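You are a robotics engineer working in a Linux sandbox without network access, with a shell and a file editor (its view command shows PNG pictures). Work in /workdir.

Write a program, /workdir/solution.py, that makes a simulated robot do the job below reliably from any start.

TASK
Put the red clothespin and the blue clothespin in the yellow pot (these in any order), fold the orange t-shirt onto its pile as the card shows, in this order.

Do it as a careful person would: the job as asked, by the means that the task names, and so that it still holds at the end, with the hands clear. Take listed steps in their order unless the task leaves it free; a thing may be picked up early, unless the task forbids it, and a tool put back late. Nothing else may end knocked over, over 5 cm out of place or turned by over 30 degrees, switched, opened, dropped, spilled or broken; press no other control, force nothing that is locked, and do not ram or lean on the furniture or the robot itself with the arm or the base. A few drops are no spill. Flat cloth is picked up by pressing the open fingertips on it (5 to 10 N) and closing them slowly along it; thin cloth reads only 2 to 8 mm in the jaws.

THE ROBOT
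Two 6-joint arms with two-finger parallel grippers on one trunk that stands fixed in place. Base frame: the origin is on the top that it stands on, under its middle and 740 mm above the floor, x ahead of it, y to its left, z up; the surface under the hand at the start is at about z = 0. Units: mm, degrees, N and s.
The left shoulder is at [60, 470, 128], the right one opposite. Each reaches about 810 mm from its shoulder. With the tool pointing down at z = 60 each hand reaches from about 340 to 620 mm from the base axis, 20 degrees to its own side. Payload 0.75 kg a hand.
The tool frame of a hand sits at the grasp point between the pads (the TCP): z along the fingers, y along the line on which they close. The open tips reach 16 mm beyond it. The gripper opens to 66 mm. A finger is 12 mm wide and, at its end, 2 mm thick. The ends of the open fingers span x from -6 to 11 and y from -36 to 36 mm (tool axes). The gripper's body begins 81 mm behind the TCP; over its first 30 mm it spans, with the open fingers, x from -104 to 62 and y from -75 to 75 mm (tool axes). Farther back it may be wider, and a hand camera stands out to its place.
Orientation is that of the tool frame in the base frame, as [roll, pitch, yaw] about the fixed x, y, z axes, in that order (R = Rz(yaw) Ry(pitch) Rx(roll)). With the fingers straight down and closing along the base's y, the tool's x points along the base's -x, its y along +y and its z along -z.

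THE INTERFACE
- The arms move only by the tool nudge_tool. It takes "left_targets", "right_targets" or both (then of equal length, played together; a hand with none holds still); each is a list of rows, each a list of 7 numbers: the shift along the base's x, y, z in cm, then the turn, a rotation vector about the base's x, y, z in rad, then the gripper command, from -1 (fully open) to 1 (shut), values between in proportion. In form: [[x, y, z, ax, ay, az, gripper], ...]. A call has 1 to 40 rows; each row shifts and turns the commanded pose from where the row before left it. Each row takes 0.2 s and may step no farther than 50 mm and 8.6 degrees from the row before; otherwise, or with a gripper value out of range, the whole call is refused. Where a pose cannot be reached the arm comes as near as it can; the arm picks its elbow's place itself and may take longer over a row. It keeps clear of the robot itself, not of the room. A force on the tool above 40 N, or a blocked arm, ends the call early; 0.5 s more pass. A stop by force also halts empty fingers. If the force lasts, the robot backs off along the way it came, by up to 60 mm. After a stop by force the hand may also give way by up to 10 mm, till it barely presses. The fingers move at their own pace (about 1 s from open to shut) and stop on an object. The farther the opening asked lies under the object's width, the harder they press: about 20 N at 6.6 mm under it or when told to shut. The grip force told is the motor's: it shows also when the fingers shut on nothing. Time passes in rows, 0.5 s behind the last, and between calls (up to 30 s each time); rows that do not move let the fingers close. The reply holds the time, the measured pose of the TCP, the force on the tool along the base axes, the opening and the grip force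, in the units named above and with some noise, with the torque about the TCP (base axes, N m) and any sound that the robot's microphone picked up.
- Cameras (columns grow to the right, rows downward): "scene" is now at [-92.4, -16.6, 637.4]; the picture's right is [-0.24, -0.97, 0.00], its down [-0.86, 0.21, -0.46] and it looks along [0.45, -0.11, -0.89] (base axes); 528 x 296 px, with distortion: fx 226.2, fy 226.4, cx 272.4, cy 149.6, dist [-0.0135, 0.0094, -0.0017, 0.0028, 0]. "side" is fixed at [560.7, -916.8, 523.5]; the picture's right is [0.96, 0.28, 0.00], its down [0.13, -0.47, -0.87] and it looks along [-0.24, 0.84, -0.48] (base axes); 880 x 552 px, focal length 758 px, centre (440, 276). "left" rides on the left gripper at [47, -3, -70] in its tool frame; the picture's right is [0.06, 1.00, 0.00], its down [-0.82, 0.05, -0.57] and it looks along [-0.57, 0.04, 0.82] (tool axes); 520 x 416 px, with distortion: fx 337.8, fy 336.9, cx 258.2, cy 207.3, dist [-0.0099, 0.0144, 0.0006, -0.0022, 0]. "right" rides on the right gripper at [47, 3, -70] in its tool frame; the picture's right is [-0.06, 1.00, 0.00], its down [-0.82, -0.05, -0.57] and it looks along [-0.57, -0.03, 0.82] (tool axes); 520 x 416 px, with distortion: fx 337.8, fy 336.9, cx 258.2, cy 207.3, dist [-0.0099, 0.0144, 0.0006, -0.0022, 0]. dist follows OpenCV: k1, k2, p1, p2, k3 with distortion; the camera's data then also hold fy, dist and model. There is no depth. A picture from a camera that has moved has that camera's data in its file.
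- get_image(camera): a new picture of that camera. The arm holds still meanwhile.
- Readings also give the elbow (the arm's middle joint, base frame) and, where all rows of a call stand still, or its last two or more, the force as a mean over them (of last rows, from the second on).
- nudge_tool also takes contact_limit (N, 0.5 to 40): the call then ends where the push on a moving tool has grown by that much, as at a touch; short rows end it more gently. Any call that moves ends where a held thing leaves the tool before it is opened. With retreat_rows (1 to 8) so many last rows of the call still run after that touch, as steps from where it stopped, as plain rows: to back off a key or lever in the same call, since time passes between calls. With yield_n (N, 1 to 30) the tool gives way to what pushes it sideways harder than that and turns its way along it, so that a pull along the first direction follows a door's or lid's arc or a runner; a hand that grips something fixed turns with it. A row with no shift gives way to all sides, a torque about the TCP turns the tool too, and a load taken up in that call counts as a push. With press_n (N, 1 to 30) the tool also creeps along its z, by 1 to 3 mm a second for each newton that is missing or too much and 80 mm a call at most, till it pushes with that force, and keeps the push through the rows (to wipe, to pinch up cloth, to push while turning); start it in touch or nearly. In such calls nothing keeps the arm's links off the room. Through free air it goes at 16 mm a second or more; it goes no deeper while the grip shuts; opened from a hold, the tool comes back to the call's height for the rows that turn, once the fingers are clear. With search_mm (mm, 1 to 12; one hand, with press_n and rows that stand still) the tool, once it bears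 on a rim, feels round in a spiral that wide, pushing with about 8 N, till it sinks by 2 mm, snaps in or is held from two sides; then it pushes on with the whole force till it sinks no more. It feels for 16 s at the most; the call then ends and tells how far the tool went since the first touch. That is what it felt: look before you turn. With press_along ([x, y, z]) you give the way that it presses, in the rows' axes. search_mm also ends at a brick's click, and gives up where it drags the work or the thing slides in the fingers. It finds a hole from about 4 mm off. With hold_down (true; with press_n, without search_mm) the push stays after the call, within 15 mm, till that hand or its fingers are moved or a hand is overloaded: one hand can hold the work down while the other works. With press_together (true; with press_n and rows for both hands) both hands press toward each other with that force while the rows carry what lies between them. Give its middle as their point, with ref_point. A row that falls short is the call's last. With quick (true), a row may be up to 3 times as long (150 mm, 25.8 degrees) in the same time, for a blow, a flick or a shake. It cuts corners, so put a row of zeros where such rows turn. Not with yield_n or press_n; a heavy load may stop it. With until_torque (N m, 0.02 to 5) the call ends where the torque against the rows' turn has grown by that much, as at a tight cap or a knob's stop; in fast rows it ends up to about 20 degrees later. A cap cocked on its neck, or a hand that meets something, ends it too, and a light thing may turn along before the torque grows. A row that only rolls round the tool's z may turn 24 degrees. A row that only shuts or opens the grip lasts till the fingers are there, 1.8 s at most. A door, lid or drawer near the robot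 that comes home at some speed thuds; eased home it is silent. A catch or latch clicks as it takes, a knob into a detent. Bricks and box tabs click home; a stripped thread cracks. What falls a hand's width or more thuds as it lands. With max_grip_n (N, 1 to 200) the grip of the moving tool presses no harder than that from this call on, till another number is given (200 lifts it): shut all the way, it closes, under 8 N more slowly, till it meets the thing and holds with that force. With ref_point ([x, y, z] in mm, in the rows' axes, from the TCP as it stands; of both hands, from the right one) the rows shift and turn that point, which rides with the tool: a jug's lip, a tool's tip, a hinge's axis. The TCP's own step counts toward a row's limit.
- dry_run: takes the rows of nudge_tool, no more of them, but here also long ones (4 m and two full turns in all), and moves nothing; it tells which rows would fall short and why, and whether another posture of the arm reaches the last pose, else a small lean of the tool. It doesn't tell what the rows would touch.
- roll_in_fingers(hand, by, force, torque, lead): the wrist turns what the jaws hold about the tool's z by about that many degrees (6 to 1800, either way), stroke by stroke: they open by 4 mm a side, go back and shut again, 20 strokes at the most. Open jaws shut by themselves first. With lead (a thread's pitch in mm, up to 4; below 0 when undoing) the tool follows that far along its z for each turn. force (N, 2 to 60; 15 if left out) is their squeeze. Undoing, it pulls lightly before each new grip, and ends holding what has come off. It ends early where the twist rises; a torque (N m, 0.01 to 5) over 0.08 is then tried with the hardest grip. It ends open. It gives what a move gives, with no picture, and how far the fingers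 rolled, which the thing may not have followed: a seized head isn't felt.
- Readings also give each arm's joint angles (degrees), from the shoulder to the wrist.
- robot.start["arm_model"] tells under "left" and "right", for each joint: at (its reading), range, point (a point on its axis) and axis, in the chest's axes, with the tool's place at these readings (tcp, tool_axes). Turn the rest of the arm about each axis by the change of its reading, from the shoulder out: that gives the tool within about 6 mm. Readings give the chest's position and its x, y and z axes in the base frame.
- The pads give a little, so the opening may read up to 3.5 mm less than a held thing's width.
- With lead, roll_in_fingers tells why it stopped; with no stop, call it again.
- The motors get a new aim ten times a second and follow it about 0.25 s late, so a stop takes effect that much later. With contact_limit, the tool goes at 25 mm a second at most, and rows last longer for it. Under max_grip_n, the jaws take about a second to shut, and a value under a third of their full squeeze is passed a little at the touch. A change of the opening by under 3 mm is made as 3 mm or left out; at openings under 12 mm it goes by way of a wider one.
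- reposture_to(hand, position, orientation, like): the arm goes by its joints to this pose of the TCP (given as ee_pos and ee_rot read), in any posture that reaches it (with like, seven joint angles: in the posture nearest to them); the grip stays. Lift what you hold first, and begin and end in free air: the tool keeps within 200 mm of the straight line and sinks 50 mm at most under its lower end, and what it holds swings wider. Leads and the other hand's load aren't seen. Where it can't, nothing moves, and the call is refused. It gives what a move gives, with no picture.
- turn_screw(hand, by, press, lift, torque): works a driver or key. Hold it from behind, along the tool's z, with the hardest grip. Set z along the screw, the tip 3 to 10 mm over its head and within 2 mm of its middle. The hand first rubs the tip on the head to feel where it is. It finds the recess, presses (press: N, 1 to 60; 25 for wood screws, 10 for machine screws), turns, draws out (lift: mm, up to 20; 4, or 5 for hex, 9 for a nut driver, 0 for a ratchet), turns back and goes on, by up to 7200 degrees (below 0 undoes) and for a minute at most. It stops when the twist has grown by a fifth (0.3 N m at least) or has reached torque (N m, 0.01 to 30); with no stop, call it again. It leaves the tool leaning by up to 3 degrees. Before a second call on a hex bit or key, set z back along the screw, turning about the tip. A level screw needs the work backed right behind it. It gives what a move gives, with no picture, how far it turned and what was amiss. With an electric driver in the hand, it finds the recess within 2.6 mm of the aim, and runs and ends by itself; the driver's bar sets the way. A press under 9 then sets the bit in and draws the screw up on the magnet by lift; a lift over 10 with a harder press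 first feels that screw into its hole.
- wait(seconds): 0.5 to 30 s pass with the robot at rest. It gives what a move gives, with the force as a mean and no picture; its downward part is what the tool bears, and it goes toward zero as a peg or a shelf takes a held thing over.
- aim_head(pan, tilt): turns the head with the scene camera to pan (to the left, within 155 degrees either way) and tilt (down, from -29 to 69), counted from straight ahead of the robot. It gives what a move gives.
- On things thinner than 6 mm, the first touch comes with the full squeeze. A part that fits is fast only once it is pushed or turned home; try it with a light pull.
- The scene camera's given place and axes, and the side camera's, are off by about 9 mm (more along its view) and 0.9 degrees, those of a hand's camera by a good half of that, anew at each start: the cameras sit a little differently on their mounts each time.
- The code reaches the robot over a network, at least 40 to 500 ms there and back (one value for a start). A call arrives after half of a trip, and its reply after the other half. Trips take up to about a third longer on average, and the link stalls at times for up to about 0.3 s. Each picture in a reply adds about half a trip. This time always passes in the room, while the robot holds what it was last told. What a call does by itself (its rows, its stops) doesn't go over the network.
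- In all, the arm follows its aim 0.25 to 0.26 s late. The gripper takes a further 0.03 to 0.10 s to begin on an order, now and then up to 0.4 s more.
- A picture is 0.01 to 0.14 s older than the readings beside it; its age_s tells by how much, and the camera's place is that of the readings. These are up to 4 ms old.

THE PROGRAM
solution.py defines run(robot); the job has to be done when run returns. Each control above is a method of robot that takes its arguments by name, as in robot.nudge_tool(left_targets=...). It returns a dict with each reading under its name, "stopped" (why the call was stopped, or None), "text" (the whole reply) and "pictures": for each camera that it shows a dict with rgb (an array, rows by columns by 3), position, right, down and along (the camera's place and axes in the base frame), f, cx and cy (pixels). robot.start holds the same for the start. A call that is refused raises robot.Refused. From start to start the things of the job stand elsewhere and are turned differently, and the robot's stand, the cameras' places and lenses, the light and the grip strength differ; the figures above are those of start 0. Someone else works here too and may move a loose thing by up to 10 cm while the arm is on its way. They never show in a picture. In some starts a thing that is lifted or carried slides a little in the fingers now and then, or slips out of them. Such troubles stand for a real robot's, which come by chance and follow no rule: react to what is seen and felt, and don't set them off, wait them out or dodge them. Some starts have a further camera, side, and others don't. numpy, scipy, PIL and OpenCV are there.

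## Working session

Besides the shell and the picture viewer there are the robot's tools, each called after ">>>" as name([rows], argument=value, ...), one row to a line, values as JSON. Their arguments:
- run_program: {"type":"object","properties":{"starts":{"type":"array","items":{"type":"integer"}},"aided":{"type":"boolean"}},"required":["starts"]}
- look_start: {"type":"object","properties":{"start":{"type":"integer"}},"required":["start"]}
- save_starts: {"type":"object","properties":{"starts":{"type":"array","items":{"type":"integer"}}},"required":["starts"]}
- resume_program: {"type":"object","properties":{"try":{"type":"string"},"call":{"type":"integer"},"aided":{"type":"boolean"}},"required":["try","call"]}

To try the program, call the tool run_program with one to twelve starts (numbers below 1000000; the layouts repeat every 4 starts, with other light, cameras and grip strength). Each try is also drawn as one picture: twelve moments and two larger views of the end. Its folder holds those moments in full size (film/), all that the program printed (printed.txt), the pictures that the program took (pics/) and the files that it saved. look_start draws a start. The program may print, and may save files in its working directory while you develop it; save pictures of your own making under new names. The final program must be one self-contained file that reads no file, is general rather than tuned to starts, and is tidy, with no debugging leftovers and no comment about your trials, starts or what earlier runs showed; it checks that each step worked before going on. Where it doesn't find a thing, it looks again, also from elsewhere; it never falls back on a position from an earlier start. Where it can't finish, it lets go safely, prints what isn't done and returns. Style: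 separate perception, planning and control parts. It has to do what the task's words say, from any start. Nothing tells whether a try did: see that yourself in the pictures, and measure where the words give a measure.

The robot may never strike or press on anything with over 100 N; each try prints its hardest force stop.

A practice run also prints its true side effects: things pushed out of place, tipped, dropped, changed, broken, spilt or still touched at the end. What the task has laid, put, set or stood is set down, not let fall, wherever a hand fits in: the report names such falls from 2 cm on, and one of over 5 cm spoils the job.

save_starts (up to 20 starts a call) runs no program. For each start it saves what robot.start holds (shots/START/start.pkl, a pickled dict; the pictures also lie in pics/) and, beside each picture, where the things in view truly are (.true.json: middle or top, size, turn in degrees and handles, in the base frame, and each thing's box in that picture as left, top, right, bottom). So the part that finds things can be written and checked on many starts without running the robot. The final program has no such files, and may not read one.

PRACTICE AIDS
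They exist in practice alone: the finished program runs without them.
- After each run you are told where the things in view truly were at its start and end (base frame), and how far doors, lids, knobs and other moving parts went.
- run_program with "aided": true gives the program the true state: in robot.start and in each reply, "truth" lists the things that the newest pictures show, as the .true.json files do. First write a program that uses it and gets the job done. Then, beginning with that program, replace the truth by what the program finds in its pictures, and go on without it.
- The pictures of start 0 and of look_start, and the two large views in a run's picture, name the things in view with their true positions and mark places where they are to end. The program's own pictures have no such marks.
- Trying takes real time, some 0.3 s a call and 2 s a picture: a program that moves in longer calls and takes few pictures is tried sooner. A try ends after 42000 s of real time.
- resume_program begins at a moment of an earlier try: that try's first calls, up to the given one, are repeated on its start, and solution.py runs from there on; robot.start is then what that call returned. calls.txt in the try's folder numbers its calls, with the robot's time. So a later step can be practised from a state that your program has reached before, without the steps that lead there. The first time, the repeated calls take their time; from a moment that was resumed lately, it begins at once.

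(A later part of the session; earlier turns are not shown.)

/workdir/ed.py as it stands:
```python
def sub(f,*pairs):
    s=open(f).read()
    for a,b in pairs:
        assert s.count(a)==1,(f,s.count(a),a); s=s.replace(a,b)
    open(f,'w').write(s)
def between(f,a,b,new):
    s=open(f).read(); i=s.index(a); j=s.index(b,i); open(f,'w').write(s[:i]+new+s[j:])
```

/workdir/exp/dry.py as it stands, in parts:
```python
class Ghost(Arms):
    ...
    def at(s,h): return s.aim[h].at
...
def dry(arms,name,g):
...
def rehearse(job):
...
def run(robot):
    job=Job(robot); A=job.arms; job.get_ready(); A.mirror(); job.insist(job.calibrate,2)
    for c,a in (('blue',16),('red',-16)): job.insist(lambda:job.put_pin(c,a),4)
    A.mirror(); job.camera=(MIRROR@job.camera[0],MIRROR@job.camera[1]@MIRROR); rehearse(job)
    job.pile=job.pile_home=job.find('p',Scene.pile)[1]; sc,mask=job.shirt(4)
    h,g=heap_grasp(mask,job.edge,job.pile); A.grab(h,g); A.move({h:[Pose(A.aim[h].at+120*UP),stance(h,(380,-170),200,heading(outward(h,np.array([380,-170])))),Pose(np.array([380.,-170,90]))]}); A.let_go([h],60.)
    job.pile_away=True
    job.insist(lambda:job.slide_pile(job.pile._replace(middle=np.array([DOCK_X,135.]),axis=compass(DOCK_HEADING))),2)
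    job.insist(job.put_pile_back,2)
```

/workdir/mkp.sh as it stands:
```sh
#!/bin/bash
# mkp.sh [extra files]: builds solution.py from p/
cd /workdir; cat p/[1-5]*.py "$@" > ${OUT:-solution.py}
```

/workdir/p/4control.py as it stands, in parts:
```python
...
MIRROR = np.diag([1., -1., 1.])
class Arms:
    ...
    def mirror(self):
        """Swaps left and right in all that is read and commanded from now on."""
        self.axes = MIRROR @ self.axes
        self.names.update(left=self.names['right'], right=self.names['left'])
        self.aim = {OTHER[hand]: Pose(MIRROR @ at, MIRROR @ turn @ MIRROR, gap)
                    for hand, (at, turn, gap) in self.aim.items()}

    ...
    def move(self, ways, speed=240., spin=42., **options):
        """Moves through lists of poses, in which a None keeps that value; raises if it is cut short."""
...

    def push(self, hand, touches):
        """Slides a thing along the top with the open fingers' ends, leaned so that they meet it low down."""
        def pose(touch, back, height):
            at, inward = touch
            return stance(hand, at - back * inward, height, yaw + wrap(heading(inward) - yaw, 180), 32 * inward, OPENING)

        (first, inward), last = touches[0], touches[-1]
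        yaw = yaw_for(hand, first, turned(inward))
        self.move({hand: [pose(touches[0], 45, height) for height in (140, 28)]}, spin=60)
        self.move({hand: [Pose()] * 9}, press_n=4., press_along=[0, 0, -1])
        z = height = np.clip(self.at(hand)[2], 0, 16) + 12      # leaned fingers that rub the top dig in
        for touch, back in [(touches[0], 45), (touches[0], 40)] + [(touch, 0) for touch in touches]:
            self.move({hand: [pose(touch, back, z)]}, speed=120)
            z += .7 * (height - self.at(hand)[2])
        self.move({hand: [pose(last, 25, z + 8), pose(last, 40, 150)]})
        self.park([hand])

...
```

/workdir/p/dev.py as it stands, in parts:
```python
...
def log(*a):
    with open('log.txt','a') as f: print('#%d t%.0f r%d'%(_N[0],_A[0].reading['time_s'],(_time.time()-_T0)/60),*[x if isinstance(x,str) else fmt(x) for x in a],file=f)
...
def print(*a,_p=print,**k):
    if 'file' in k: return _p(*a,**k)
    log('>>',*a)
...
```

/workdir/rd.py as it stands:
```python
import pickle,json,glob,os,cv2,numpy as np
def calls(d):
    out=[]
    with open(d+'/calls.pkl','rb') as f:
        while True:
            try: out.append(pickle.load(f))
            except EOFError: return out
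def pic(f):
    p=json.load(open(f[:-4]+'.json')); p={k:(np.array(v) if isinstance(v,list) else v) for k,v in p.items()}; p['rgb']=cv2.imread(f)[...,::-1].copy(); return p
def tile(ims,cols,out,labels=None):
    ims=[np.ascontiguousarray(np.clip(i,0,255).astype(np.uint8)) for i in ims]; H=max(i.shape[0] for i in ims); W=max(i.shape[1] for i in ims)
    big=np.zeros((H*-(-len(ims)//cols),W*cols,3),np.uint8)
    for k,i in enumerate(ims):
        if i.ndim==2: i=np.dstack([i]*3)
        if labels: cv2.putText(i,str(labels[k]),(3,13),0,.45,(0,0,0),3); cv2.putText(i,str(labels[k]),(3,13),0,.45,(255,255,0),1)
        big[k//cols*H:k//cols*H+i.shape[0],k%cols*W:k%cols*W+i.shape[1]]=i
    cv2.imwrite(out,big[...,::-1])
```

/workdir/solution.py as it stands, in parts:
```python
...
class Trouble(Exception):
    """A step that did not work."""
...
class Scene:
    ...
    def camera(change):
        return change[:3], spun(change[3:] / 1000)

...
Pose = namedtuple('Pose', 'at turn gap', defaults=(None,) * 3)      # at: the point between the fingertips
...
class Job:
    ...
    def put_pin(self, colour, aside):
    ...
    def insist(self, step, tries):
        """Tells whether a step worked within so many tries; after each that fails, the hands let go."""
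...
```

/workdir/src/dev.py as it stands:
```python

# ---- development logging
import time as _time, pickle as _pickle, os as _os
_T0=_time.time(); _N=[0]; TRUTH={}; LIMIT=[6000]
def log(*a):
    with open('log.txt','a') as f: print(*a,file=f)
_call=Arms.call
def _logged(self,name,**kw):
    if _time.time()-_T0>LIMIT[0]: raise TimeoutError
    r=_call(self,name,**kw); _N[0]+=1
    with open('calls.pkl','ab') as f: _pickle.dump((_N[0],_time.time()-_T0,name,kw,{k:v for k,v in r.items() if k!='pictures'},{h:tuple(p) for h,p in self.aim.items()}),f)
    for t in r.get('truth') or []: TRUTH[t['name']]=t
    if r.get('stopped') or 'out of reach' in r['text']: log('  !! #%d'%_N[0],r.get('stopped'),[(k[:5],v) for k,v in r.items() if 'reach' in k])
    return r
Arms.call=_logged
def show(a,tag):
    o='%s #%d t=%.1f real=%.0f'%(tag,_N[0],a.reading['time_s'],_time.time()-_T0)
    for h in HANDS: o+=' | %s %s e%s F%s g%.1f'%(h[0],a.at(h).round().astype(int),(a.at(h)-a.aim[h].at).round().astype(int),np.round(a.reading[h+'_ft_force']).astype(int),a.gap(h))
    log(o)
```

```bash
cd /workdir && cat > tmp/q6.py <<'E'
from dv import *
run=sys.argv[1]
for st in sys.argv[2:]:
    d=f'runs/{run}_start{st}'; C=calls(d); L=open(d+'/log.txt').read().split('\n')
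    ns=[int(l.split()[0][1:]) for l in L if ' pile box' in l]
    print('==',st)
    for a,b in list(zip(ns,ns[1:]))[:int(os.environ.get('N',1))]:
      for c in C:
        if a<c[0]<b and c[2]=='nudge_tool':
            r=c[4]; kw=c[3]; h='right' if 'right_targets' in kw else 'left'
            R=Rotation.from_euler('xyz',r[h+'_ee_rot'],degrees=True).as_matrix(); at=np.array(r[h+'_ee_pos'])+16*R[:,2]
            print(c[0],h[0],len(kw[h+'_targets']),'P' if 'press_n' in kw else ' ',at.round(1),'F',r[h+'_ft_force'],'lean %d'%math.degrees(math.acos(-R[2,2])))
E
./py tmp/q6.py 025 56 57 58 59
```

```text
== 56
69 l 14   [301.9 538.3  33.4] F [2.4, 0.2, 2.8] lean 30
70 l 9 P [302.7 538.4  18.9] F [1.4, -0.2, 3.0] lean 30
71 l 1   [298.8 534.7  22.7] F [1.5, 0.2, -3.9] lean 32
72 l 1   [300.2 534.   26.7] F [4.7, 5.8, -2.8] lean 32
73 l 2   [298.1 494.3  28.6] F [5.7, 4.9, -2.7] lean 32
74 l 2   [299.3 460.8  29.4] F [5.5, 3.8, -2.1] lean 32
75 l 2   [299.4 426.9  28.7] F [5.9, 2.5, -2.2] lean 32
76 l 2   [298.  393.9  27.3] F [6.2, 3.4, -2.9] lean 32
77 l 2   [296.5 359.4  28.3] F [6.8, 1.6, -2.9] lean 31
78 l 2   [293.1 327.2  28.4] F [0.7, 1.2, -0.3] lean 32
79 l 2   [287.8 294.9  27. ] F [-4.9, 3.4, 1.4] lean 32
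80 l 2   [284.6 262.5  27. ] F [-5.6, 3.9, 0.4] lean 31
81 l 2   [281.  228.6  27.5] F [-5.0, 3.6, 0.2] lean 31
82 l 4   [287.2 264.2 138.9] F [-1.4, 0.3, -5.1] lean 31
83 l 10   [199.9 399.2 279.4] F [0.2, 1.3, -5.8] lean 2
== 57
68 l 13   [360.1 547.2  33.9] F [0.9, 0.7, 3.0] lean 31
69 l 9 P [359.8 546.4  17.7] F [0.6, 0.0, 2.7] lean 31
70 l 1   [356.8 542.3  21. ] F [-1.5, -0.7, -2.1] lean 32
71 l 1   [357.8 542.1  26. ] F [5.7, 4.4, -2.5] lean 32
72 l 2   [345.2 505.9  27.2] F [7.3, 4.7, -2.3] lean 32
73 l 2   [336.2 475.7  29.5] F [7.1, 4.0, -1.9] lean 32
74 l 2   [327.1 443.5  28.9] F [6.6, 2.8, -0.9] lean 32
75 l 2   [315.9 412.3  28.6] F [6.7, 1.7, -2.6] lean 32
76 l 2   [306.9 382.9  28.5] F [6.4, 1.5, -2.7] lean 32
77 l 2   [298.9 351.6  28.6] F [5.4, 0.9, -1.4] lean 31
78 l 2   [291.6 320.9  28.8] F [6.8, -0.7, -2.0] lean 31
79 l 2   [285.8 290.3  28.5] F [6.0, -1.2, -1.7] lean 31
80 l 2   [276.8 260.5  28.2] F [0.3, 1.3, 0.2] lean 31
81 l 2   [269.3 229.2  27.7] F [-5.6, 4.0, 0.3] lean 31
82 l 4   [273.6 264.7 138.9] F [-1.5, -0.5, -3.5] lean 31
83 l 11   [200.6 401.1 280.2] F [0.7, -0.4, -5.0] lean 1
== 58
69 l 14   [388.6 548.1  37.4] F [0.9, 0.1, 2.5] lean 31
70 l 9 P [388.2 547.9  20.9] F [-0.1, 0.3, 3.4] lean 31
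71 l 1   [385.7 546.7  22.9] F [-3.4, -2.7, -0.8] lean 32
72 l 1   [385.9 546.2  24. ] F [7.7, 4.3, -4.0] lean 32
73 l 2   [381.8 506.6  25.6] F [7.2, 4.3, -3.3] lean 32
74 l 2   [378.5 475.8  31. ] F [7.5, 3.9, -2.5] lean 32
75 l 2   [375.5 445.   31. ] F [7.0, 4.3, -1.5] lean 32
76 l 2   [372.6 414.1  30.1] F [6.4, 3.5, 2.1] lean 32
77 l 2   [368.5 382.2  29.1] F [6.0, 2.8, 2.8] lean 32
78 l 2   [365.  350.9  28. ] F [7.0, 2.1, 4.2] lean 31
79 l 2   [359.  318.7  28. ] F [3.3, 2.3, 0.5] lean 31
80 l 2   [349.3 286.1  27.6] F [-0.3, 1.7, 1.3] lean 31
81 l 2   [337.3 255.6  27.4] F [-3.7, 2.8, -0.1] lean 31
82 l 2   [330.7 225.7  27.4] F [-5.3, 3.8, 2.5] lean 31
83 l 4   [342.3 259.4 136.8] F [0.0, 0.0, -4.9] lean 31
84 l 10   [201.6 396.9 281.8] F [0.3, -0.9, -4.0] lean 1
== 59
69 l 15   [338.1 603.7  32.7] F [1.4, 0.9, 3.0] lean 30
70 l 9 P [338.5 603.5  16.4] F [0.1, 0.2, 2.7] lean 30
71 l 1   [334.9 597.5  20.5] F [0.6, -1.2, -4.0] lean 32
72 l 1   [335.7 597.4  26.7] F [2.9, 3.2, -4.2] lean 32
73 l 2   [338.3 558.4  28.8] F [5.6, 4.8, -2.9] lean 32
74 l 2   [344.3 527.3  28.4] F [5.2, 4.1, -2.2] lean 32
75 l 2   [347.4 494.4  30. ] F [5.9, 3.7, -2.6] lean 32
76 l 2   [350.9 460.5  27.9] F [5.8, 4.2, -2.6] lean 32
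77 l 2   [351.6 426.4  28.8] F [6.8, 1.6, -2.7] lean 32
78 l 2   [351.9 394.   27.2] F [5.1, 2.3, -1.4] lean 32
79 l 2   [348.2 360.1  28.2] F [5.1, 0.1, -1.6] lean 31
80 l 2   [343.2 325.2  28.2] F [-0.7, 1.1, -1.3] lean 31
81 l 2   [337.7 292.2  28.7] F [-6.3, 1.9, 0.6] lean 31
82 l 2   [331.6 260.   27.4] F [-5.1, 2.1, 1.4] lean 31
83 l 2   [325.3 225.4  28.4] F [-5.2, 4.6, 1.0] lean 31
84 l 4   [340.6 257.8 139.9] F [0.2, -0.3, -4.6] lean 32
85 l 10   [200.2 399.1 280.5] F [-0.4, 1.2, -4.5] lean 1
```

```bash
cd /workdir && python3 - <<'E'
from ed import *
sub('p/4control.py',
("""    def push(self, hand, touches):
""",'''    def feel_top(self, hand):
        """Lets the fingertips sink till they rest on the top; returns the height that they read there."""
        for _ in range(6):
            before = self.at(hand)[2]
            self.move({hand: [Pose()] * 6}, press_n=7., press_along=[0, 0, -1])
            height = self.at(hand)[2]
            if height < -4 or before - 2 < height < 16:
                return max(height, -2.)
        raise Trouble('the fingers do not get down to the top')

    def push(self, hand, touches):
'''),
("""(140, 28)]}, spin=60)
        self.move({hand: [Pose()] * 9}, press_n=4., press_along=[0, 0, -1])
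        z = height = np.clip(self.at(hand)[2], 0, 16) + 12      # leaned fingers that rub the top dig in
""","""(140, 20)]}, spin=60)
        z = height = self.feel_top(hand) + 9        # leaned fingers that rub the top dig in
"""))
s=open('exp/dry.py').read()
s=s.replace("""A.mirror(); job.insist(job.calibrate,2)
    for c,a in (('blue',16),('red',-16)): job.insist(lambda:job.put_pin(c,a),4)
    A.mirror(); job.camera=(MIRROR@job.camera[0],MIRROR@job.camera[1]@MIRROR); rehearse(job)
""","job.insist(job.calibrate,2)\n")
open('exp/push.py','w').write(s)
E
grep -h DRY runs/025_start5*/log.txt | cut -d' ' -f5- | grep -v 'every row is in reach' | cut -c1-300; grep -h 'in pot' runs/025_start5*/log.txt | cut -d' ' -f4-7 | sort | uniq -c; ./mkp.sh p/dev.py exp/push.py; tail -8 solution.py
```

```text
      4 in pot blue True
      4 in pot red True
def snap(*a): pass
def run(robot):
    job=Job(robot); A=job.arms; job.get_ready(); job.insist(job.calibrate,2)
    job.pile=job.pile_home=job.find('p',Scene.pile)[1]; sc,mask=job.shirt(4)
    h,g=heap_grasp(mask,job.edge,job.pile); A.grab(h,g); A.move({h:[Pose(A.aim[h].at+120*UP),stance(h,(380,-170),200,heading(outward(h,np.array([380,-170])))),Pose(np.array([380.,-170,90]))]}); A.let_go([h],60.)
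    job.pile_away=True
    job.insist(lambda:job.slide_pile(job.pile._replace(middle=np.array([DOCK_X,135.]),axis=compass(DOCK_HEADING))),2)
    job.insist(job.put_pile_back,2)
```

>>> run_program(starts=[56,57,58,59,45,50], aided=true)

```text
start 56: the program ran to its end; ended at 92 s after 70 calls; force stops 0; side effects: none; picture: runs/026_start56/film.png
truly, at the start (base frame, mm): red clothespin middle [393.0, -392.0, 9.0], turned 75.0 degrees; yellow pot top [259.0, -334.0, 4.0], turned 101.0 degrees; blue clothespin middle [389.0, -339.0, 9.0], turned 91.0 degrees; orange t-shirt middle [283.0, -14.0, 33.0], its own corners (two of the hem, then the upper outer ends) [[362.0, -7.0, 1.0], [290.0, -19.0, 1.0], [232.0, 85.0, 1.0], [337.0, -90.0, 1.0]], the middle of its top edge [197.0, 9.0, 5.0], 20% lying open; folded green t-shirt middle [298.0, 400.0, 31.0], turned 88.0 degrees; folded blue t-shirt middle [288.0, 399.0, 10.0], turned 85.0 degrees; pot middle [259.0, -334.0, 20.0], turned 101.0 degrees
truly, at the end (base frame, mm): red clothespin middle [393.0, -392.0, 9.0], turned 75.0 degrees; yellow pot top [259.0, -334.0, 4.0], turned 101.0 degrees; blue clothespin middle [389.0, -339.0, 9.0], turned 91.0 degrees; orange t-shirt middle [397.0, -164.0, 40.0], its own corners (two of the hem, then the upper outer ends) [[467.0, -168.0, 3.0], [408.0, -180.0, 18.0], [383.0, -89.0, 1.0], [425.0, -180.0, 1.0]], the middle of its top edge [352.0, -148.0, 1.0], 14% lying open; folded green t-shirt middle [317.0, 390.0, 31.0], turned 86.0 degrees; pot middle [259.0, -334.0, 20.0], turned 101.0 degrees; folded blue t-shirt middle [306.0, 391.0, 10.0], turned 86.0 degrees

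start 57: the program ran to its end; ended at 91 s after 71 calls; force stops 0; side effects: tee pile was pushed out of place; picture: runs/026_start57/film.png
truly, at the start (base frame, mm): red clothespin middle [408.0, -382.0, 9.0], turned 75.0 degrees; yellow pot top [251.0, -377.0, 4.0], turned 71.0 degrees; blue clothespin middle [385.0, -325.0, 9.0], turned 90.0 degrees; orange t-shirt middle [284.0, -12.0, 34.0], its own corners (two of the hem, then the upper outer ends) [[278.0, -53.0, 1.0], [258.0, -3.0, 2.0], [277.0, 103.0, 1.0], [343.0, -49.0, 1.0]], the middle of its top edge [276.0, 24.0, 44.0], 18% lying open; folded green t-shirt middle [318.0, 414.0, 31.0], turned 73.0 degrees; pot middle [251.0, -377.0, 20.0], turned 71.0 degrees; folded blue t-shirt middle [308.0, 412.0, 10.0], turned 70.0 degrees
truly, at the end (base frame, mm): red clothespin middle [408.0, -382.0, 9.0], turned 75.0 degrees; yellow pot top [251.0, -377.0, 4.0], turned 71.0 degrees; blue clothespin middle [385.0, -325.0, 9.0], turned 90.0 degrees; orange t-shirt middle [387.0, -161.0, 36.0], its own corners (two of the hem, then the upper outer ends) [[370.0, -181.0, 1.0], [351.0, -133.0, 2.0], [392.0, -91.0, 1.0], [455.0, -193.0, 1.0]], the middle of its top edge [384.0, -127.0, 52.0], 18% lying open; pot middle [251.0, -377.0, 20.0], turned 71.0 degrees; folded green t-shirt middle [371.0, 402.0, 31.0], turned 65.0 degrees; folded blue t-shirt middle [360.0, 394.0, 10.0], turned 66.0 degrees

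start 58: the program ran to its end; ended at 95 s after 72 calls; force stops 0; side effects: none; picture: runs/026_start58/film.png
truly, at the start (base frame, mm): red clothespin middle [405.0, -373.0, 9.0], turned 99.0 degrees; yellow pot top [251.0, -357.0, 4.0], turned 81.0 degrees; blue clothespin middle [386.0, -312.0, 9.0], turned 82.0 degrees; orange t-shirt middle [287.0, 14.0, 33.0], its own corners (two of the hem, then the upper outer ends) [[208.0, 7.0, 1.0], [280.0, 19.0, 1.0], [338.0, -85.0, 1.0], [233.0, 90.0, 1.0]], the middle of its top edge [373.0, -9.0, 5.0], 20% lying open; pot middle [251.0, -357.0, 20.0], turned 81.0 degrees; folding card middle [-160.0, 28.0, 133.0], turned 91.0 degrees
truly, at the end (base frame, mm): red clothespin middle [405.0, -373.0, 9.0], turned 99.0 degrees; yellow pot top [251.0, -357.0, 4.0], turned 81.0 degrees; blue clothespin middle [386.0, -312.0, 9.0], turned 82.0 degrees; orange t-shirt middle [367.0, -131.0, 28.0], its own corners (two of the hem, then the upper outer ends) [[359.0, -191.0, 5.0], [407.0, -173.0, 7.0], [369.0, -171.0, 1.0], [251.0, -117.0, 1.0]], the middle of its top edge [396.0, -8.0, 6.0], 25% lying open; pot middle [251.0, -357.0, 20.0], turned 81.0 degrees; folded green t-shirt middle [386.0, 411.0, 31.0], turned 84.0 degrees; folded blue t-shirt middle [375.0, 413.0, 10.0], turned 81.0 degrees

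start 59: the program ran to its end; ended at 100 s after 73 calls; force stops 0; side effects: none; picture: runs/026_start59/film.png
truly, at the start (base frame, mm): red clothespin middle [345.0, -358.0, 9.0], turned 103.0 degrees; yellow pot top [180.0, -294.0, 4.0], turned 83.0 degrees; blue clothespin middle [332.0, -272.0, 9.0], turned 76.0 degrees; orange t-shirt middle [236.0, 62.0, 34.0], its own corners (two of the hem, then the upper outer ends) [[242.0, 103.0, 1.0], [262.0, 53.0, 2.0], [243.0, -53.0, 1.0], [177.0, 99.0, 1.0]], the middle of its top edge [244.0, 26.0, 44.0], 18% lying open; folded green t-shirt middle [334.0, 453.0, 31.0], turned 93.0 degrees; folded blue t-shirt middle [324.0, 448.0, 10.0], turned 90.0 degrees; pot middle [180.0, -294.0, 20.0], turned 83.0 degrees
truly, at the end (base frame, mm): red clothespin middle [345.0, -358.0, 9.0], turned 103.0 degrees; yellow pot top [180.0, -294.0, 4.0], turned 83.0 degrees; blue clothespin middle [332.0, -272.0, 9.0], turned 76.0 degrees; orange t-shirt middle [372.0, -154.0, 37.0], its own corners (two of the hem, then the upper outer ends) [[428.0, -138.0, 1.0], [394.0, -185.0, 2.0], [351.0, -231.0, 1.0], [307.0, -110.0, 1.0]], the middle of its top edge [367.0, -207.0, 75.0], 18% lying open; pot middle [180.0, -294.0, 20.0], turned 83.0 degrees; folded green t-shirt middle [363.0, 448.0, 31.0], turned 86.0 degrees; folded blue t-shirt middle [352.0, 443.0, 10.0], turned 80.0 degrees
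truly, parts that move: green mailer left front ear turns from 90 (shut) to 0 (open) degrees: -0 at the start, -0 to -0 on the way, -0 at the end; green mailer left inner wall turns from 90 (shut) to 0 (open) degrees: 0 at the start, 0 to 0 on the way, 0 at the end; green mailer left wall top turns from 90 (shut) to 0 (open) degrees: 0 at the start, 0 to 0 on the way, 0 at the end; green mailer left outer wall turns from 90 (shut) to 0 (open) degrees: -0 at the start, -0 to -0 on the way, -0 at the end; green mailer right front ear turns from 90 (shut) to 0 (open) degrees: -0 at the start, -0 to -0 on the way, -0 at the end; green mailer right inner wall turns from 90 (shut) to 0 (open) degrees: 0 at the start, 0 to 0 on the way, 0 at the end; green mailer right wall top turns from 90 (shut) to 0 (open) degrees: 0 at the start, 0 to 0 on the way, 0 at the end; green mailer right outer wall turns from 90 (shut) to 0 (open) degrees: -0 at the start, -0 to -0 on the way, -0 at the end

start 45: the program ran to its end; ended at 113 s after 82 calls; force stops 1, the hardest at 40 N; side effects: tee pile was pushed out of place; picture: runs/026_start45/film.png
truly, at the start (base frame, mm): red clothespin middle [408.0, -382.0, 9.0], turned 75.0 degrees; yellow pot top [251.0, -377.0, 4.0], turned 71.0 degrees; blue clothespin middle [385.0, -325.0, 9.0], turned 90.0 degrees; orange t-shirt middle [284.0, -12.0, 34.0], its own corners (two of the hem, then the upper outer ends) [[278.0, -53.0, 1.0], [258.0, -3.0, 2.0], [277.0, 103.0, 1.0], [343.0, -50.0, 1.0]], the middle of its top edge [276.0, 24.0, 44.0], 18% lying open; pot middle [251.0, -377.0, 20.0], turned 71.0 degrees; folding card middle [-159.0, -24.0, 133.0], turned 90.0 degrees
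truly, at the end (base frame, mm): red clothespin middle [408.0, -382.0, 9.0], turned 75.0 degrees; yellow pot top [251.0, -377.0, 4.0], turned 71.0 degrees; blue clothespin middle [385.0, -325.0, 9.0], turned 90.0 degrees; orange t-shirt middle [382.0, -168.0, 35.0], its own corners (two of the hem, then the upper outer ends) [[360.0, -192.0, 1.0], [348.0, -154.0, 2.0], [396.0, -112.0, 1.0], [459.0, -205.0, 1.0]], the middle of its top edge [371.0, -124.0, 36.0], 20% lying open; pot middle [251.0, -377.0, 20.0], turned 71.0 degrees; folded green t-shirt middle [375.0, 405.0, 31.0], turned 67.0 degrees; folded blue t-shirt middle [364.0, 398.0, 10.0], turned 66.0 degrees

start 50: the program ran to its end; ended at 97 s after 72 calls; force stops 0; side effects: none; picture: runs/026_start50/film.png
truly, at the start (base frame, mm): red clothespin middle [404.0, -373.0, 9.0], turned 99.0 degrees; yellow pot top [251.0, -357.0, 4.0], turned 81.0 degrees; blue clothespin middle [386.0, -312.0, 9.0], turned 82.0 degrees; orange t-shirt middle [287.0, 14.0, 33.0], its own corners (two of the hem, then the upper outer ends) [[208.0, 7.0, 1.0], [280.0, 19.0, 1.0], [338.0, -85.0, 1.0], [233.0, 90.0, 1.0]], the middle of its top edge [373.0, -9.0, 5.0], 20% lying open; folded green t-shirt middle [369.0, 414.0, 31.0], turned 82.0 degrees; folded blue t-shirt middle [359.0, 417.0, 10.0], turned 79.0 degrees; pot middle [251.0, -357.0, 20.0], turned 81.0 degrees
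truly, at the end (base frame, mm): red clothespin middle [404.0, -373.0, 9.0], turned 99.0 degrees; yellow pot top [251.0, -357.0, 4.0], turned 81.0 degrees; blue clothespin middle [386.0, -312.0, 9.0], turned 82.0 degrees; orange t-shirt middle [374.0, -134.0, 31.0], its own corners (two of the hem, then the upper outer ends) [[348.0, -201.0, 7.0], [394.0, -182.0, 6.0], [350.0, -187.0, 1.0], [233.0, -74.0, 2.0]], the middle of its top edge [427.0, -28.0, 6.0], 24% lying open; pot middle [251.0, -357.0, 20.0], turned 81.0 degrees; folded green t-shirt middle [380.0, 407.0, 31.0], turned 81.0 degrees; folded blue t-shirt middle [369.0, 409.0, 10.0], turned 79.0 degrees
```

```bash
cd /workdir; for s in 56 57 45 58 50 59; do echo == $s; grep 'pile box\|push\|!!' runs/026_start$s/log.txt | cut -d' ' -f1,4- | cut -c1-200; done; echo; for s in 44 45 49 53 47 55; do echo == 024 $s; grep 'pile box\|push\|!!' runs/024_start$s/log.txt | cut -d' ' -f1,4- | cut -c1-200; done
```

```text
== 56
#25 pile box([298,404] -1 208x172) ([298,400,-2] [288,399,-5])
#42 push left [300,494] -91 [287,224] -99
#43 pile box([282,133] -4 208x172) ([281,132,-5] [272,138,-6])
#44 pile box([282,133] -4 208x172) ([281,132,-5] [272,138,-6])
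#55 push right [274,43] 85 [283,145] 86
#56 pile box([302,237] -6 208x172) ([302,234,-8] [292,239,-8])
#69 push left [292,147] 83 [312,313] 91
#70 pile box([317,393] -3 208x172) ([317,390,-4] [306,391,-4])
== 57
#25 pile box([321,417] -16 208x172) ([318,414,-17] [308,412,-20])
#42 push left [346,504] -106 [274,225] -96
#43 pile box([277,129] -4 208x172) ([274,131,-6] [264,137,-7])
#44 pile box([277,129] -4 208x172) ([274,131,-6] [264,137,-7])
#56 push right [270,40] 85 [278,168] 81
#57 pile box([307,266] -21 208x172) ([303,265,-22] [294,263,-20])
#70 push left [274,182] 69 [333,329] 78
#71 pile box([375,405] -24 208x172) ([371,402,-25] [360,394,-24])
== 45
#25 pile box([325,421] -16 211x174) ([318,414,-17] [308,412,-20])
#39   !! stopped in row 2 (left hand): the force on the tool passed its limit at 40 N (the readings are from after the stop); the commanded pose is now the measured one [] l [306,319,20] e[10,-2,9] L3
#42 pile box([302,221] -6 211x174) ([296,219,-8] [288,228,-8])
#53 push left [313,312] -97 [308,224] -103
#54 pile box([288,138] -12 211x174) ([283,136,-14] [276,145,-14])
#55 pile box([289,138] -12 211x174) ([283,136,-14] [276,145,-14])
#67 push right [269,49] 78 [297,174] 79
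#68 pile box([321,272] -15 211x174) ([315,267,-16] [305,270,-14])
#81 push left [297,184] 75 [339,333] 78
#82 pile box([383,412] -22 211x174) ([375,405,-23] [364,398,-24])
== 58
#25 pile box([371,417] -7 207x170) ([369,414,-8] [359,417,-11])
#43 push left [383,505] -98 [333,220] -109
#44 pile box([308,129] -15 207x170) ([307,128,-16] [299,133,-17])
#45 pile box([308,129] -15 207x170) ([307,128,-16] [299,133,-17])
#57 push right [284,43] 74 [321,170] 78
#58 pile box([356,263] -14 207x170) ([354,260,-15] [344,257,-18])
#71 push left [334,177] 75 [375,328] 84
#72 pile box([388,414] -5 207x170) ([386,411,-6] [375,413,-9])
== 50
#25 pile box([371,421] -6 210x172) ([369,414,-8] [359,417,-11])
#43 push left [382,510] -97 [336,221] -108
#44 pile box([313,133] -13 210x172) ([312,131,-15] [304,136,-16])
#45 pile box([313,133] -12 210x172) ([312,131,-15] [304,136,-16])
#57 push right [293,46] 77 [324,173] 79
#58 pile box([352,268] -12 210x172) ([350,262,-13] [341,261,-16])
#71 push left [333,180] 78 [367,331] 84
#72 pile box([382,414] -8 210x172) ([380,407,-9] [369,409,-11])
== 59
#25 pile box([346,467] 3 213x175) ([334,453,3] [324,448,0])
#43 push left [340,559] -87 [330,222] -109
#44 pile box([312,141] -10 213x175) ([306,136,-11] [298,144,-13])
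#45 pile box([312,141] -10 213x175) ([306,136,-11] [298,144,-13])
#56 push right [296,51] 80 [316,148] 83
#57 pile box([338,247] -8 213x175) ([330,239,-9] [320,242,-11])
#72 push left [324,157] 81 [354,376] 94
#73 pile box([376,462] -3 213x175) ([363,448,-4] [352,443,-10])

== 024 44
#166 pile box([303,405] -1 208x172) ([298,400,-2] [288,399,-5])
#171 push left [305,495] -91 [292,219] -99
#172 pile box([279,133] -3 208x172) ([275,131,-5] [265,132,-7])
#187 pile box([285,133] -3 208x172) ([281,132,-4] [271,131,-5])
#192 push right [278,43] 86 [287,159] 87
#193 pile box([291,249] -2 208x172) ([291,255,-6] [281,258,-8])
#198 push left [287,159] 87 [295,315] 89
#199 pile box([297,405] -1 208x172) ([298,413,-3] [287,414,-5])
== 024 45
#206 pile box([325,421] -16 210x173) ([318,414,-17] [308,412,-20])
#211 push left [351,508] -106 [275,220] -98
#212 pile box([249,137] -7 210x173) ([244,135,-9] [234,138,-9])
#227 pile box([255,136] -7 210x173) ([246,134,-8] [236,137,-9])
#232 push right [243,46] 83 [256,161] 78
#233 pile box([274,250] -11 210x173) ([272,256,-17] [263,257,-18])
#238 push left [256,161] 78 [292,335] 72
#239 pile box([352,436] -24 210x173) ([327,424,-24] [319,420,-25])
== 024 49
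#225 pile box([322,419] -16 212x173) ([318,414,-17] [308,412,-20])
#230 push left [348,507] -106 [276,220] -95
#231 pile box([251,138] -6 212x173) ([249,136,-7] [239,136,-7])
#246 pile box([257,137] -6 212x173) ([249,136,-7] [239,136,-7])
#251 push right [247,47] 84 [257,161] 80
#252 pile box([273,250] -10 212x173) ([269,256,-16] [259,255,-16])
#257 push left [257,161] 80 [288,332] 73
#258 pile box([346,428] -22 212x173) ([320,423,-24] [311,419,-24])
== 024 53
#165 pile box([324,417] -16 209x171) ([318,414,-17] [308,412,-20])
#170 push left [350,503] -107 [276,219] -96
#171 pile box([251,133] -5 209x171) ([246,133,-7] [236,134,-7])
#186 pile box([257,133] -5 209x171) ([246,133,-7] [236,134,-7])
#191 push right [248,43] 84 [259,177] 78
#192 pile box([278,265] -12 209x171) ([273,273,-17] [263,273,-18])
#197 push left [259,177] 78 [291,331] 72
#198 pile box([319,417] -17 209x171) ([321,422,-24] [312,419,-25])
== 024 47
#183 pile box([341,465] 3 212x176) ([334,453,3] [324,448,0])
#188 push left [336,557] -87 [330,224] -106
#189 pile box([312,143] -9 212x176) ([308,138,-10] [299,141,-11])
#204 pile box([318,142] -9 212x176) ([308,138,-10] [299,141,-11])
#209 push right [303,52] 81 [324,165] 85
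#210 pile box([332,256] -4 212x176) ([323,263,-7] [314,264,-8])
#215 push left [324,165] 85 [340,373] 93
#216 pile box([346,495] 0 212x176) ([322,469,2] [310,463,1])
#221 push left [345,587] -89 [342,557] -87
#222 pile box([347,465] 2 212x176) ([322,469,2] [310,463,1])
== 024 55
#79   !! stopped in row 15 (left hand): the held thing left the tool; the commanded pose is now the measured one [] l [520,268,308] e[355,78,23] L18 g0.0 | r [524,-192,311] e[260,-196,307] L28 g3.1
#228 pile box([341,463] 3 208x173) ([334,453,3] [324,448,0])
#233 push left [335,553] -86 [329,228] -108
#234 pile box([308,149] -10 208x173) ([305,143,-12] [296,146,-13])
#249 pile box([314,148] -10 208x173) ([310,142,-11] [300,145,-12])
#254 push right [297,58] 79 [322,175] 84
#255 pile box([332,266] -6 208x173) ([330,275,-8] [320,278,-9])
#260 push left [322,175] 84 [343,372] 93
#261 pile box([338,463] 2 208x173) ([332,466,2] [319,461,1])
```

```bash
cd /workdir && N=4 ./py tmp/q6.py 026 45 | cut -c1-80;  N=3 ./py tmp/q6.py 026 58 | cut -c1-80
```

```text
== 45
26 l 13   [361.4 551.8  32.5] F [1.6, 1.6, 3.0] lean 31
27 l 6 P [360.7 551.5  13.6] F [0.0, -0.6, 3.0] lean 31
28 l 6 P [361.4 552.3   6.2] F [1.1, 2.4, 13.7] lean 31
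29 l 6 P [361.4 552.4   6.2] F [3.6, 3.2, 9.2] lean 31
30 l 1   [359.7 551.1  11.1] F [-6.4, -2.8, 0.8] lean 32
31 l 1   [360.8 548.   11.2] F [2.9, 3.7, -2.4] lean 32
32 l 2   [348.9 509.9  13.5] F [6.6, 4.0, -3.0] lean 32
33 l 2   [338.1 480.2  17.3] F [6.6, 4.4, -1.4] lean 32
34 l 2   [328.5 450.5  18.2] F [4.9, 4.2, 1.7] lean 32
35 l 2   [323.  420.7  18.5] F [5.9, 6.1, 6.7] lean 31
36 l 2   [316.1 390.3  18.8] F [5.8, 7.7, 11.3] lean 31
37 l 2   [311.7 360.2  19.1] F [4.4, 10.2, 18.8] lean 31
38 l 2   [307.5 328.5  19.1] F [3.9, 13.7, 28.1] lean 32
39 l 2   [306.2 318.9  20.2] F [-1.4, -1.0, 0.3] lean 32
40 r 5   [ 201.2 -399.2  381.1] F [-0.1, 0.9, -4.4] lean 7
41 r 10   [ 200.8 -398.7  289.7] F [2.1, 0.3, 4.1] lean 0
43 l 9   [318.7 356.8  21.8] F [1.8, -0.4, 2.8] lean 31
44 l 6 P [319.4 357.    9.8] F [-3.7, 4.5, 21.6] lean 32
45 l 6 P [319.6 357.1   9.8] F [0.2, 4.2, 17.0] lean 32
46 l 1   [318.2 358.   11.5] F [5.7, 1.0, -4.3] lean 31
47 l 1   [315.7 353.3  15.9] F [3.7, 0.5, -4.2] lean 31
48 l 2   [310.6 313.4  16.7] F [6.0, 0.3, -1.8] lean 31
49 l 2   [306.5 286.2  18.9] F [-6.6, 3.5, 1.2] lean 31
50 l 2   [305.8 257.6  19.1] F [-6.5, 3.8, 1.5] lean 31
51 l 2   [303.7 228.1  19.3] F [-4.9, 3.9, 2.7] lean 31
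52 l 4   [311.2 262.5 136. ] F [-0.6, -0.3, -4.1] lean 31
53 l 7   [199.9 400.2 274.3] F [0.4, 1.5, -4.3] lean 1
56 r 12   [258.8   2.7  23.2] F [0.6, 0.7, 3.1] lean 32
57 r 6 P [259.    3.3   4. ] F [0.8, 1.1, 2.3] lean 32
58 r 6 P [258.8   3.4   3.3] F [-2.3, -5.7, 6.5] lean 32
59 r 1   [258.7   1.4   3.3] F [0.4, -0.8, -1.5] lean 31
60 r 1   [259.7   3.7   7.9] F [-1.0, -3.0, -3.0] lean 30
61 r 2   [267.3  43.5  13.9] F [-3.1, -7.4, 0.8] lean 31
62 r 2   [276.6  76.3  14.5] F [-3.3, -9.7, 2.8] lean 31
63 r 2   [284.9 108.7  15.3] F [-3.8, -10.2, 3.8] lean 31
64 r 2   [294.2 139.4  15.4] F [-3.7, -12.5, 5.1] lean 31
65 r 2   [301.9 172.7  15.6] F [-4.7, -12.1, 5.7] lean 31
66 r 4   [285.5 136.2 119.8] F [0.7, 1.1, -4.0] lean 29
67 r 10   [ 198.3 -395.   281.9] F [-0.4, 0.6, -3.9] lean 0
== 58
26 l 14   [390.5 550.1  30.6] F [0.7, -0.1, 2.4] lean 31
27 l 6 P [391.4 550.1  12.1] F [1.6, 0.5, 3.6] lean 31
28 l 6 P [391.5 550.    1.7] F [0.1, 1.7, 14.1] lean 31
29 l 6 P [391.4 550.    1.7] F [1.1, 1.2, 9.2] lean 31
30 l 1   [384.9 547.1   4.5] F [-5.2, -2.2, -0.4] lean 32
31 l 1   [385.2 545.4   6.4] F [2.2, 1.8, -2.6] lean 32
32 l 2   [378.7 506.2   9.3] F [6.5, 3.8, -2.6] lean 32
33 l 2   [377.9 476.4  11.8] F [6.2, 2.7, -3.2] lean 32
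34 l 2   [376.9 445.3  11.6] F [5.8, 3.6, -0.7] lean 32
35 l 2   [373.2 412.7  11.9] F [7.0, 3.1, -1.3] lean 32
36 l 2   [369.7 381.9  12.4] F [6.7, 2.4, 0.5] lean 32
37 l 2   [362.1 349.5  11.4] F [4.6, 0.7, -0.2] lean 31
38 l 2   [354.2 316.8  10.8] F [3.0, 0.4, -0.2] lean 31
39 l 2   [346.3 285.7  10.9] F [-3.3, 2.7, 2.2] lean 32
40 l 2   [337.4 253.7  11.1] F [-5.0, 3.5, 2.6] lean 31
41 l 2   [329.9 222.8  11.2] F [-6.4, 4.9, 1.8] lean 31
42 l 4   [342.3 259.7 136.5] F [-1.3, -0.6, -4.5] lean 32
43 l 10   [200.6 399.6 280.6] F [0.9, 0.1, -2.1] lean 1
46 r 12   [274.5  -3.9  13.5] F [0.0, 1.3, 4.1] lean 32
47 r 6 P [274.8  -2.9  10.6] F [-0.3, -4.3, 9.5] lean 32
48 r 6 P [274.8  -2.9  10.6] F [-0.4, -4.8, 9.3] lean 32
49 r 1   [273.4  -3.5  10.6] F [-0.5, -5.2, 1.6] lean 31
50 r 1   [2.693e+02 2.000e-01 1.400e+01] F [-1.6, -8.0, -0.7] lean 30
51 r 2   [280.5  38.6  18. ] F [-2.4, -8.9, 1.2] lean 30
52 r 2   [293.3  69.8  21.4] F [-3.5, -9.6, 1.8] lean 30
53 r 2   [303.6 101.9  23. ] F [-4.3, -9.8, 2.9] lean 31
54 r 2   [314.2 134.7  24.1] F [-5.2, -12.1, 6.5] lean 31
55 r 2   [325.3 170.2  24.8] F [-4.5, -13.6, 7.4] lean 32
56 r 4   [305.9 131.7 115.8] F [1.7, 0.3, -4.0] lean 29
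57 r 10   [ 200.3 -394.1  279.5] F [0.2, 0.3, -3.6] lean 0
```

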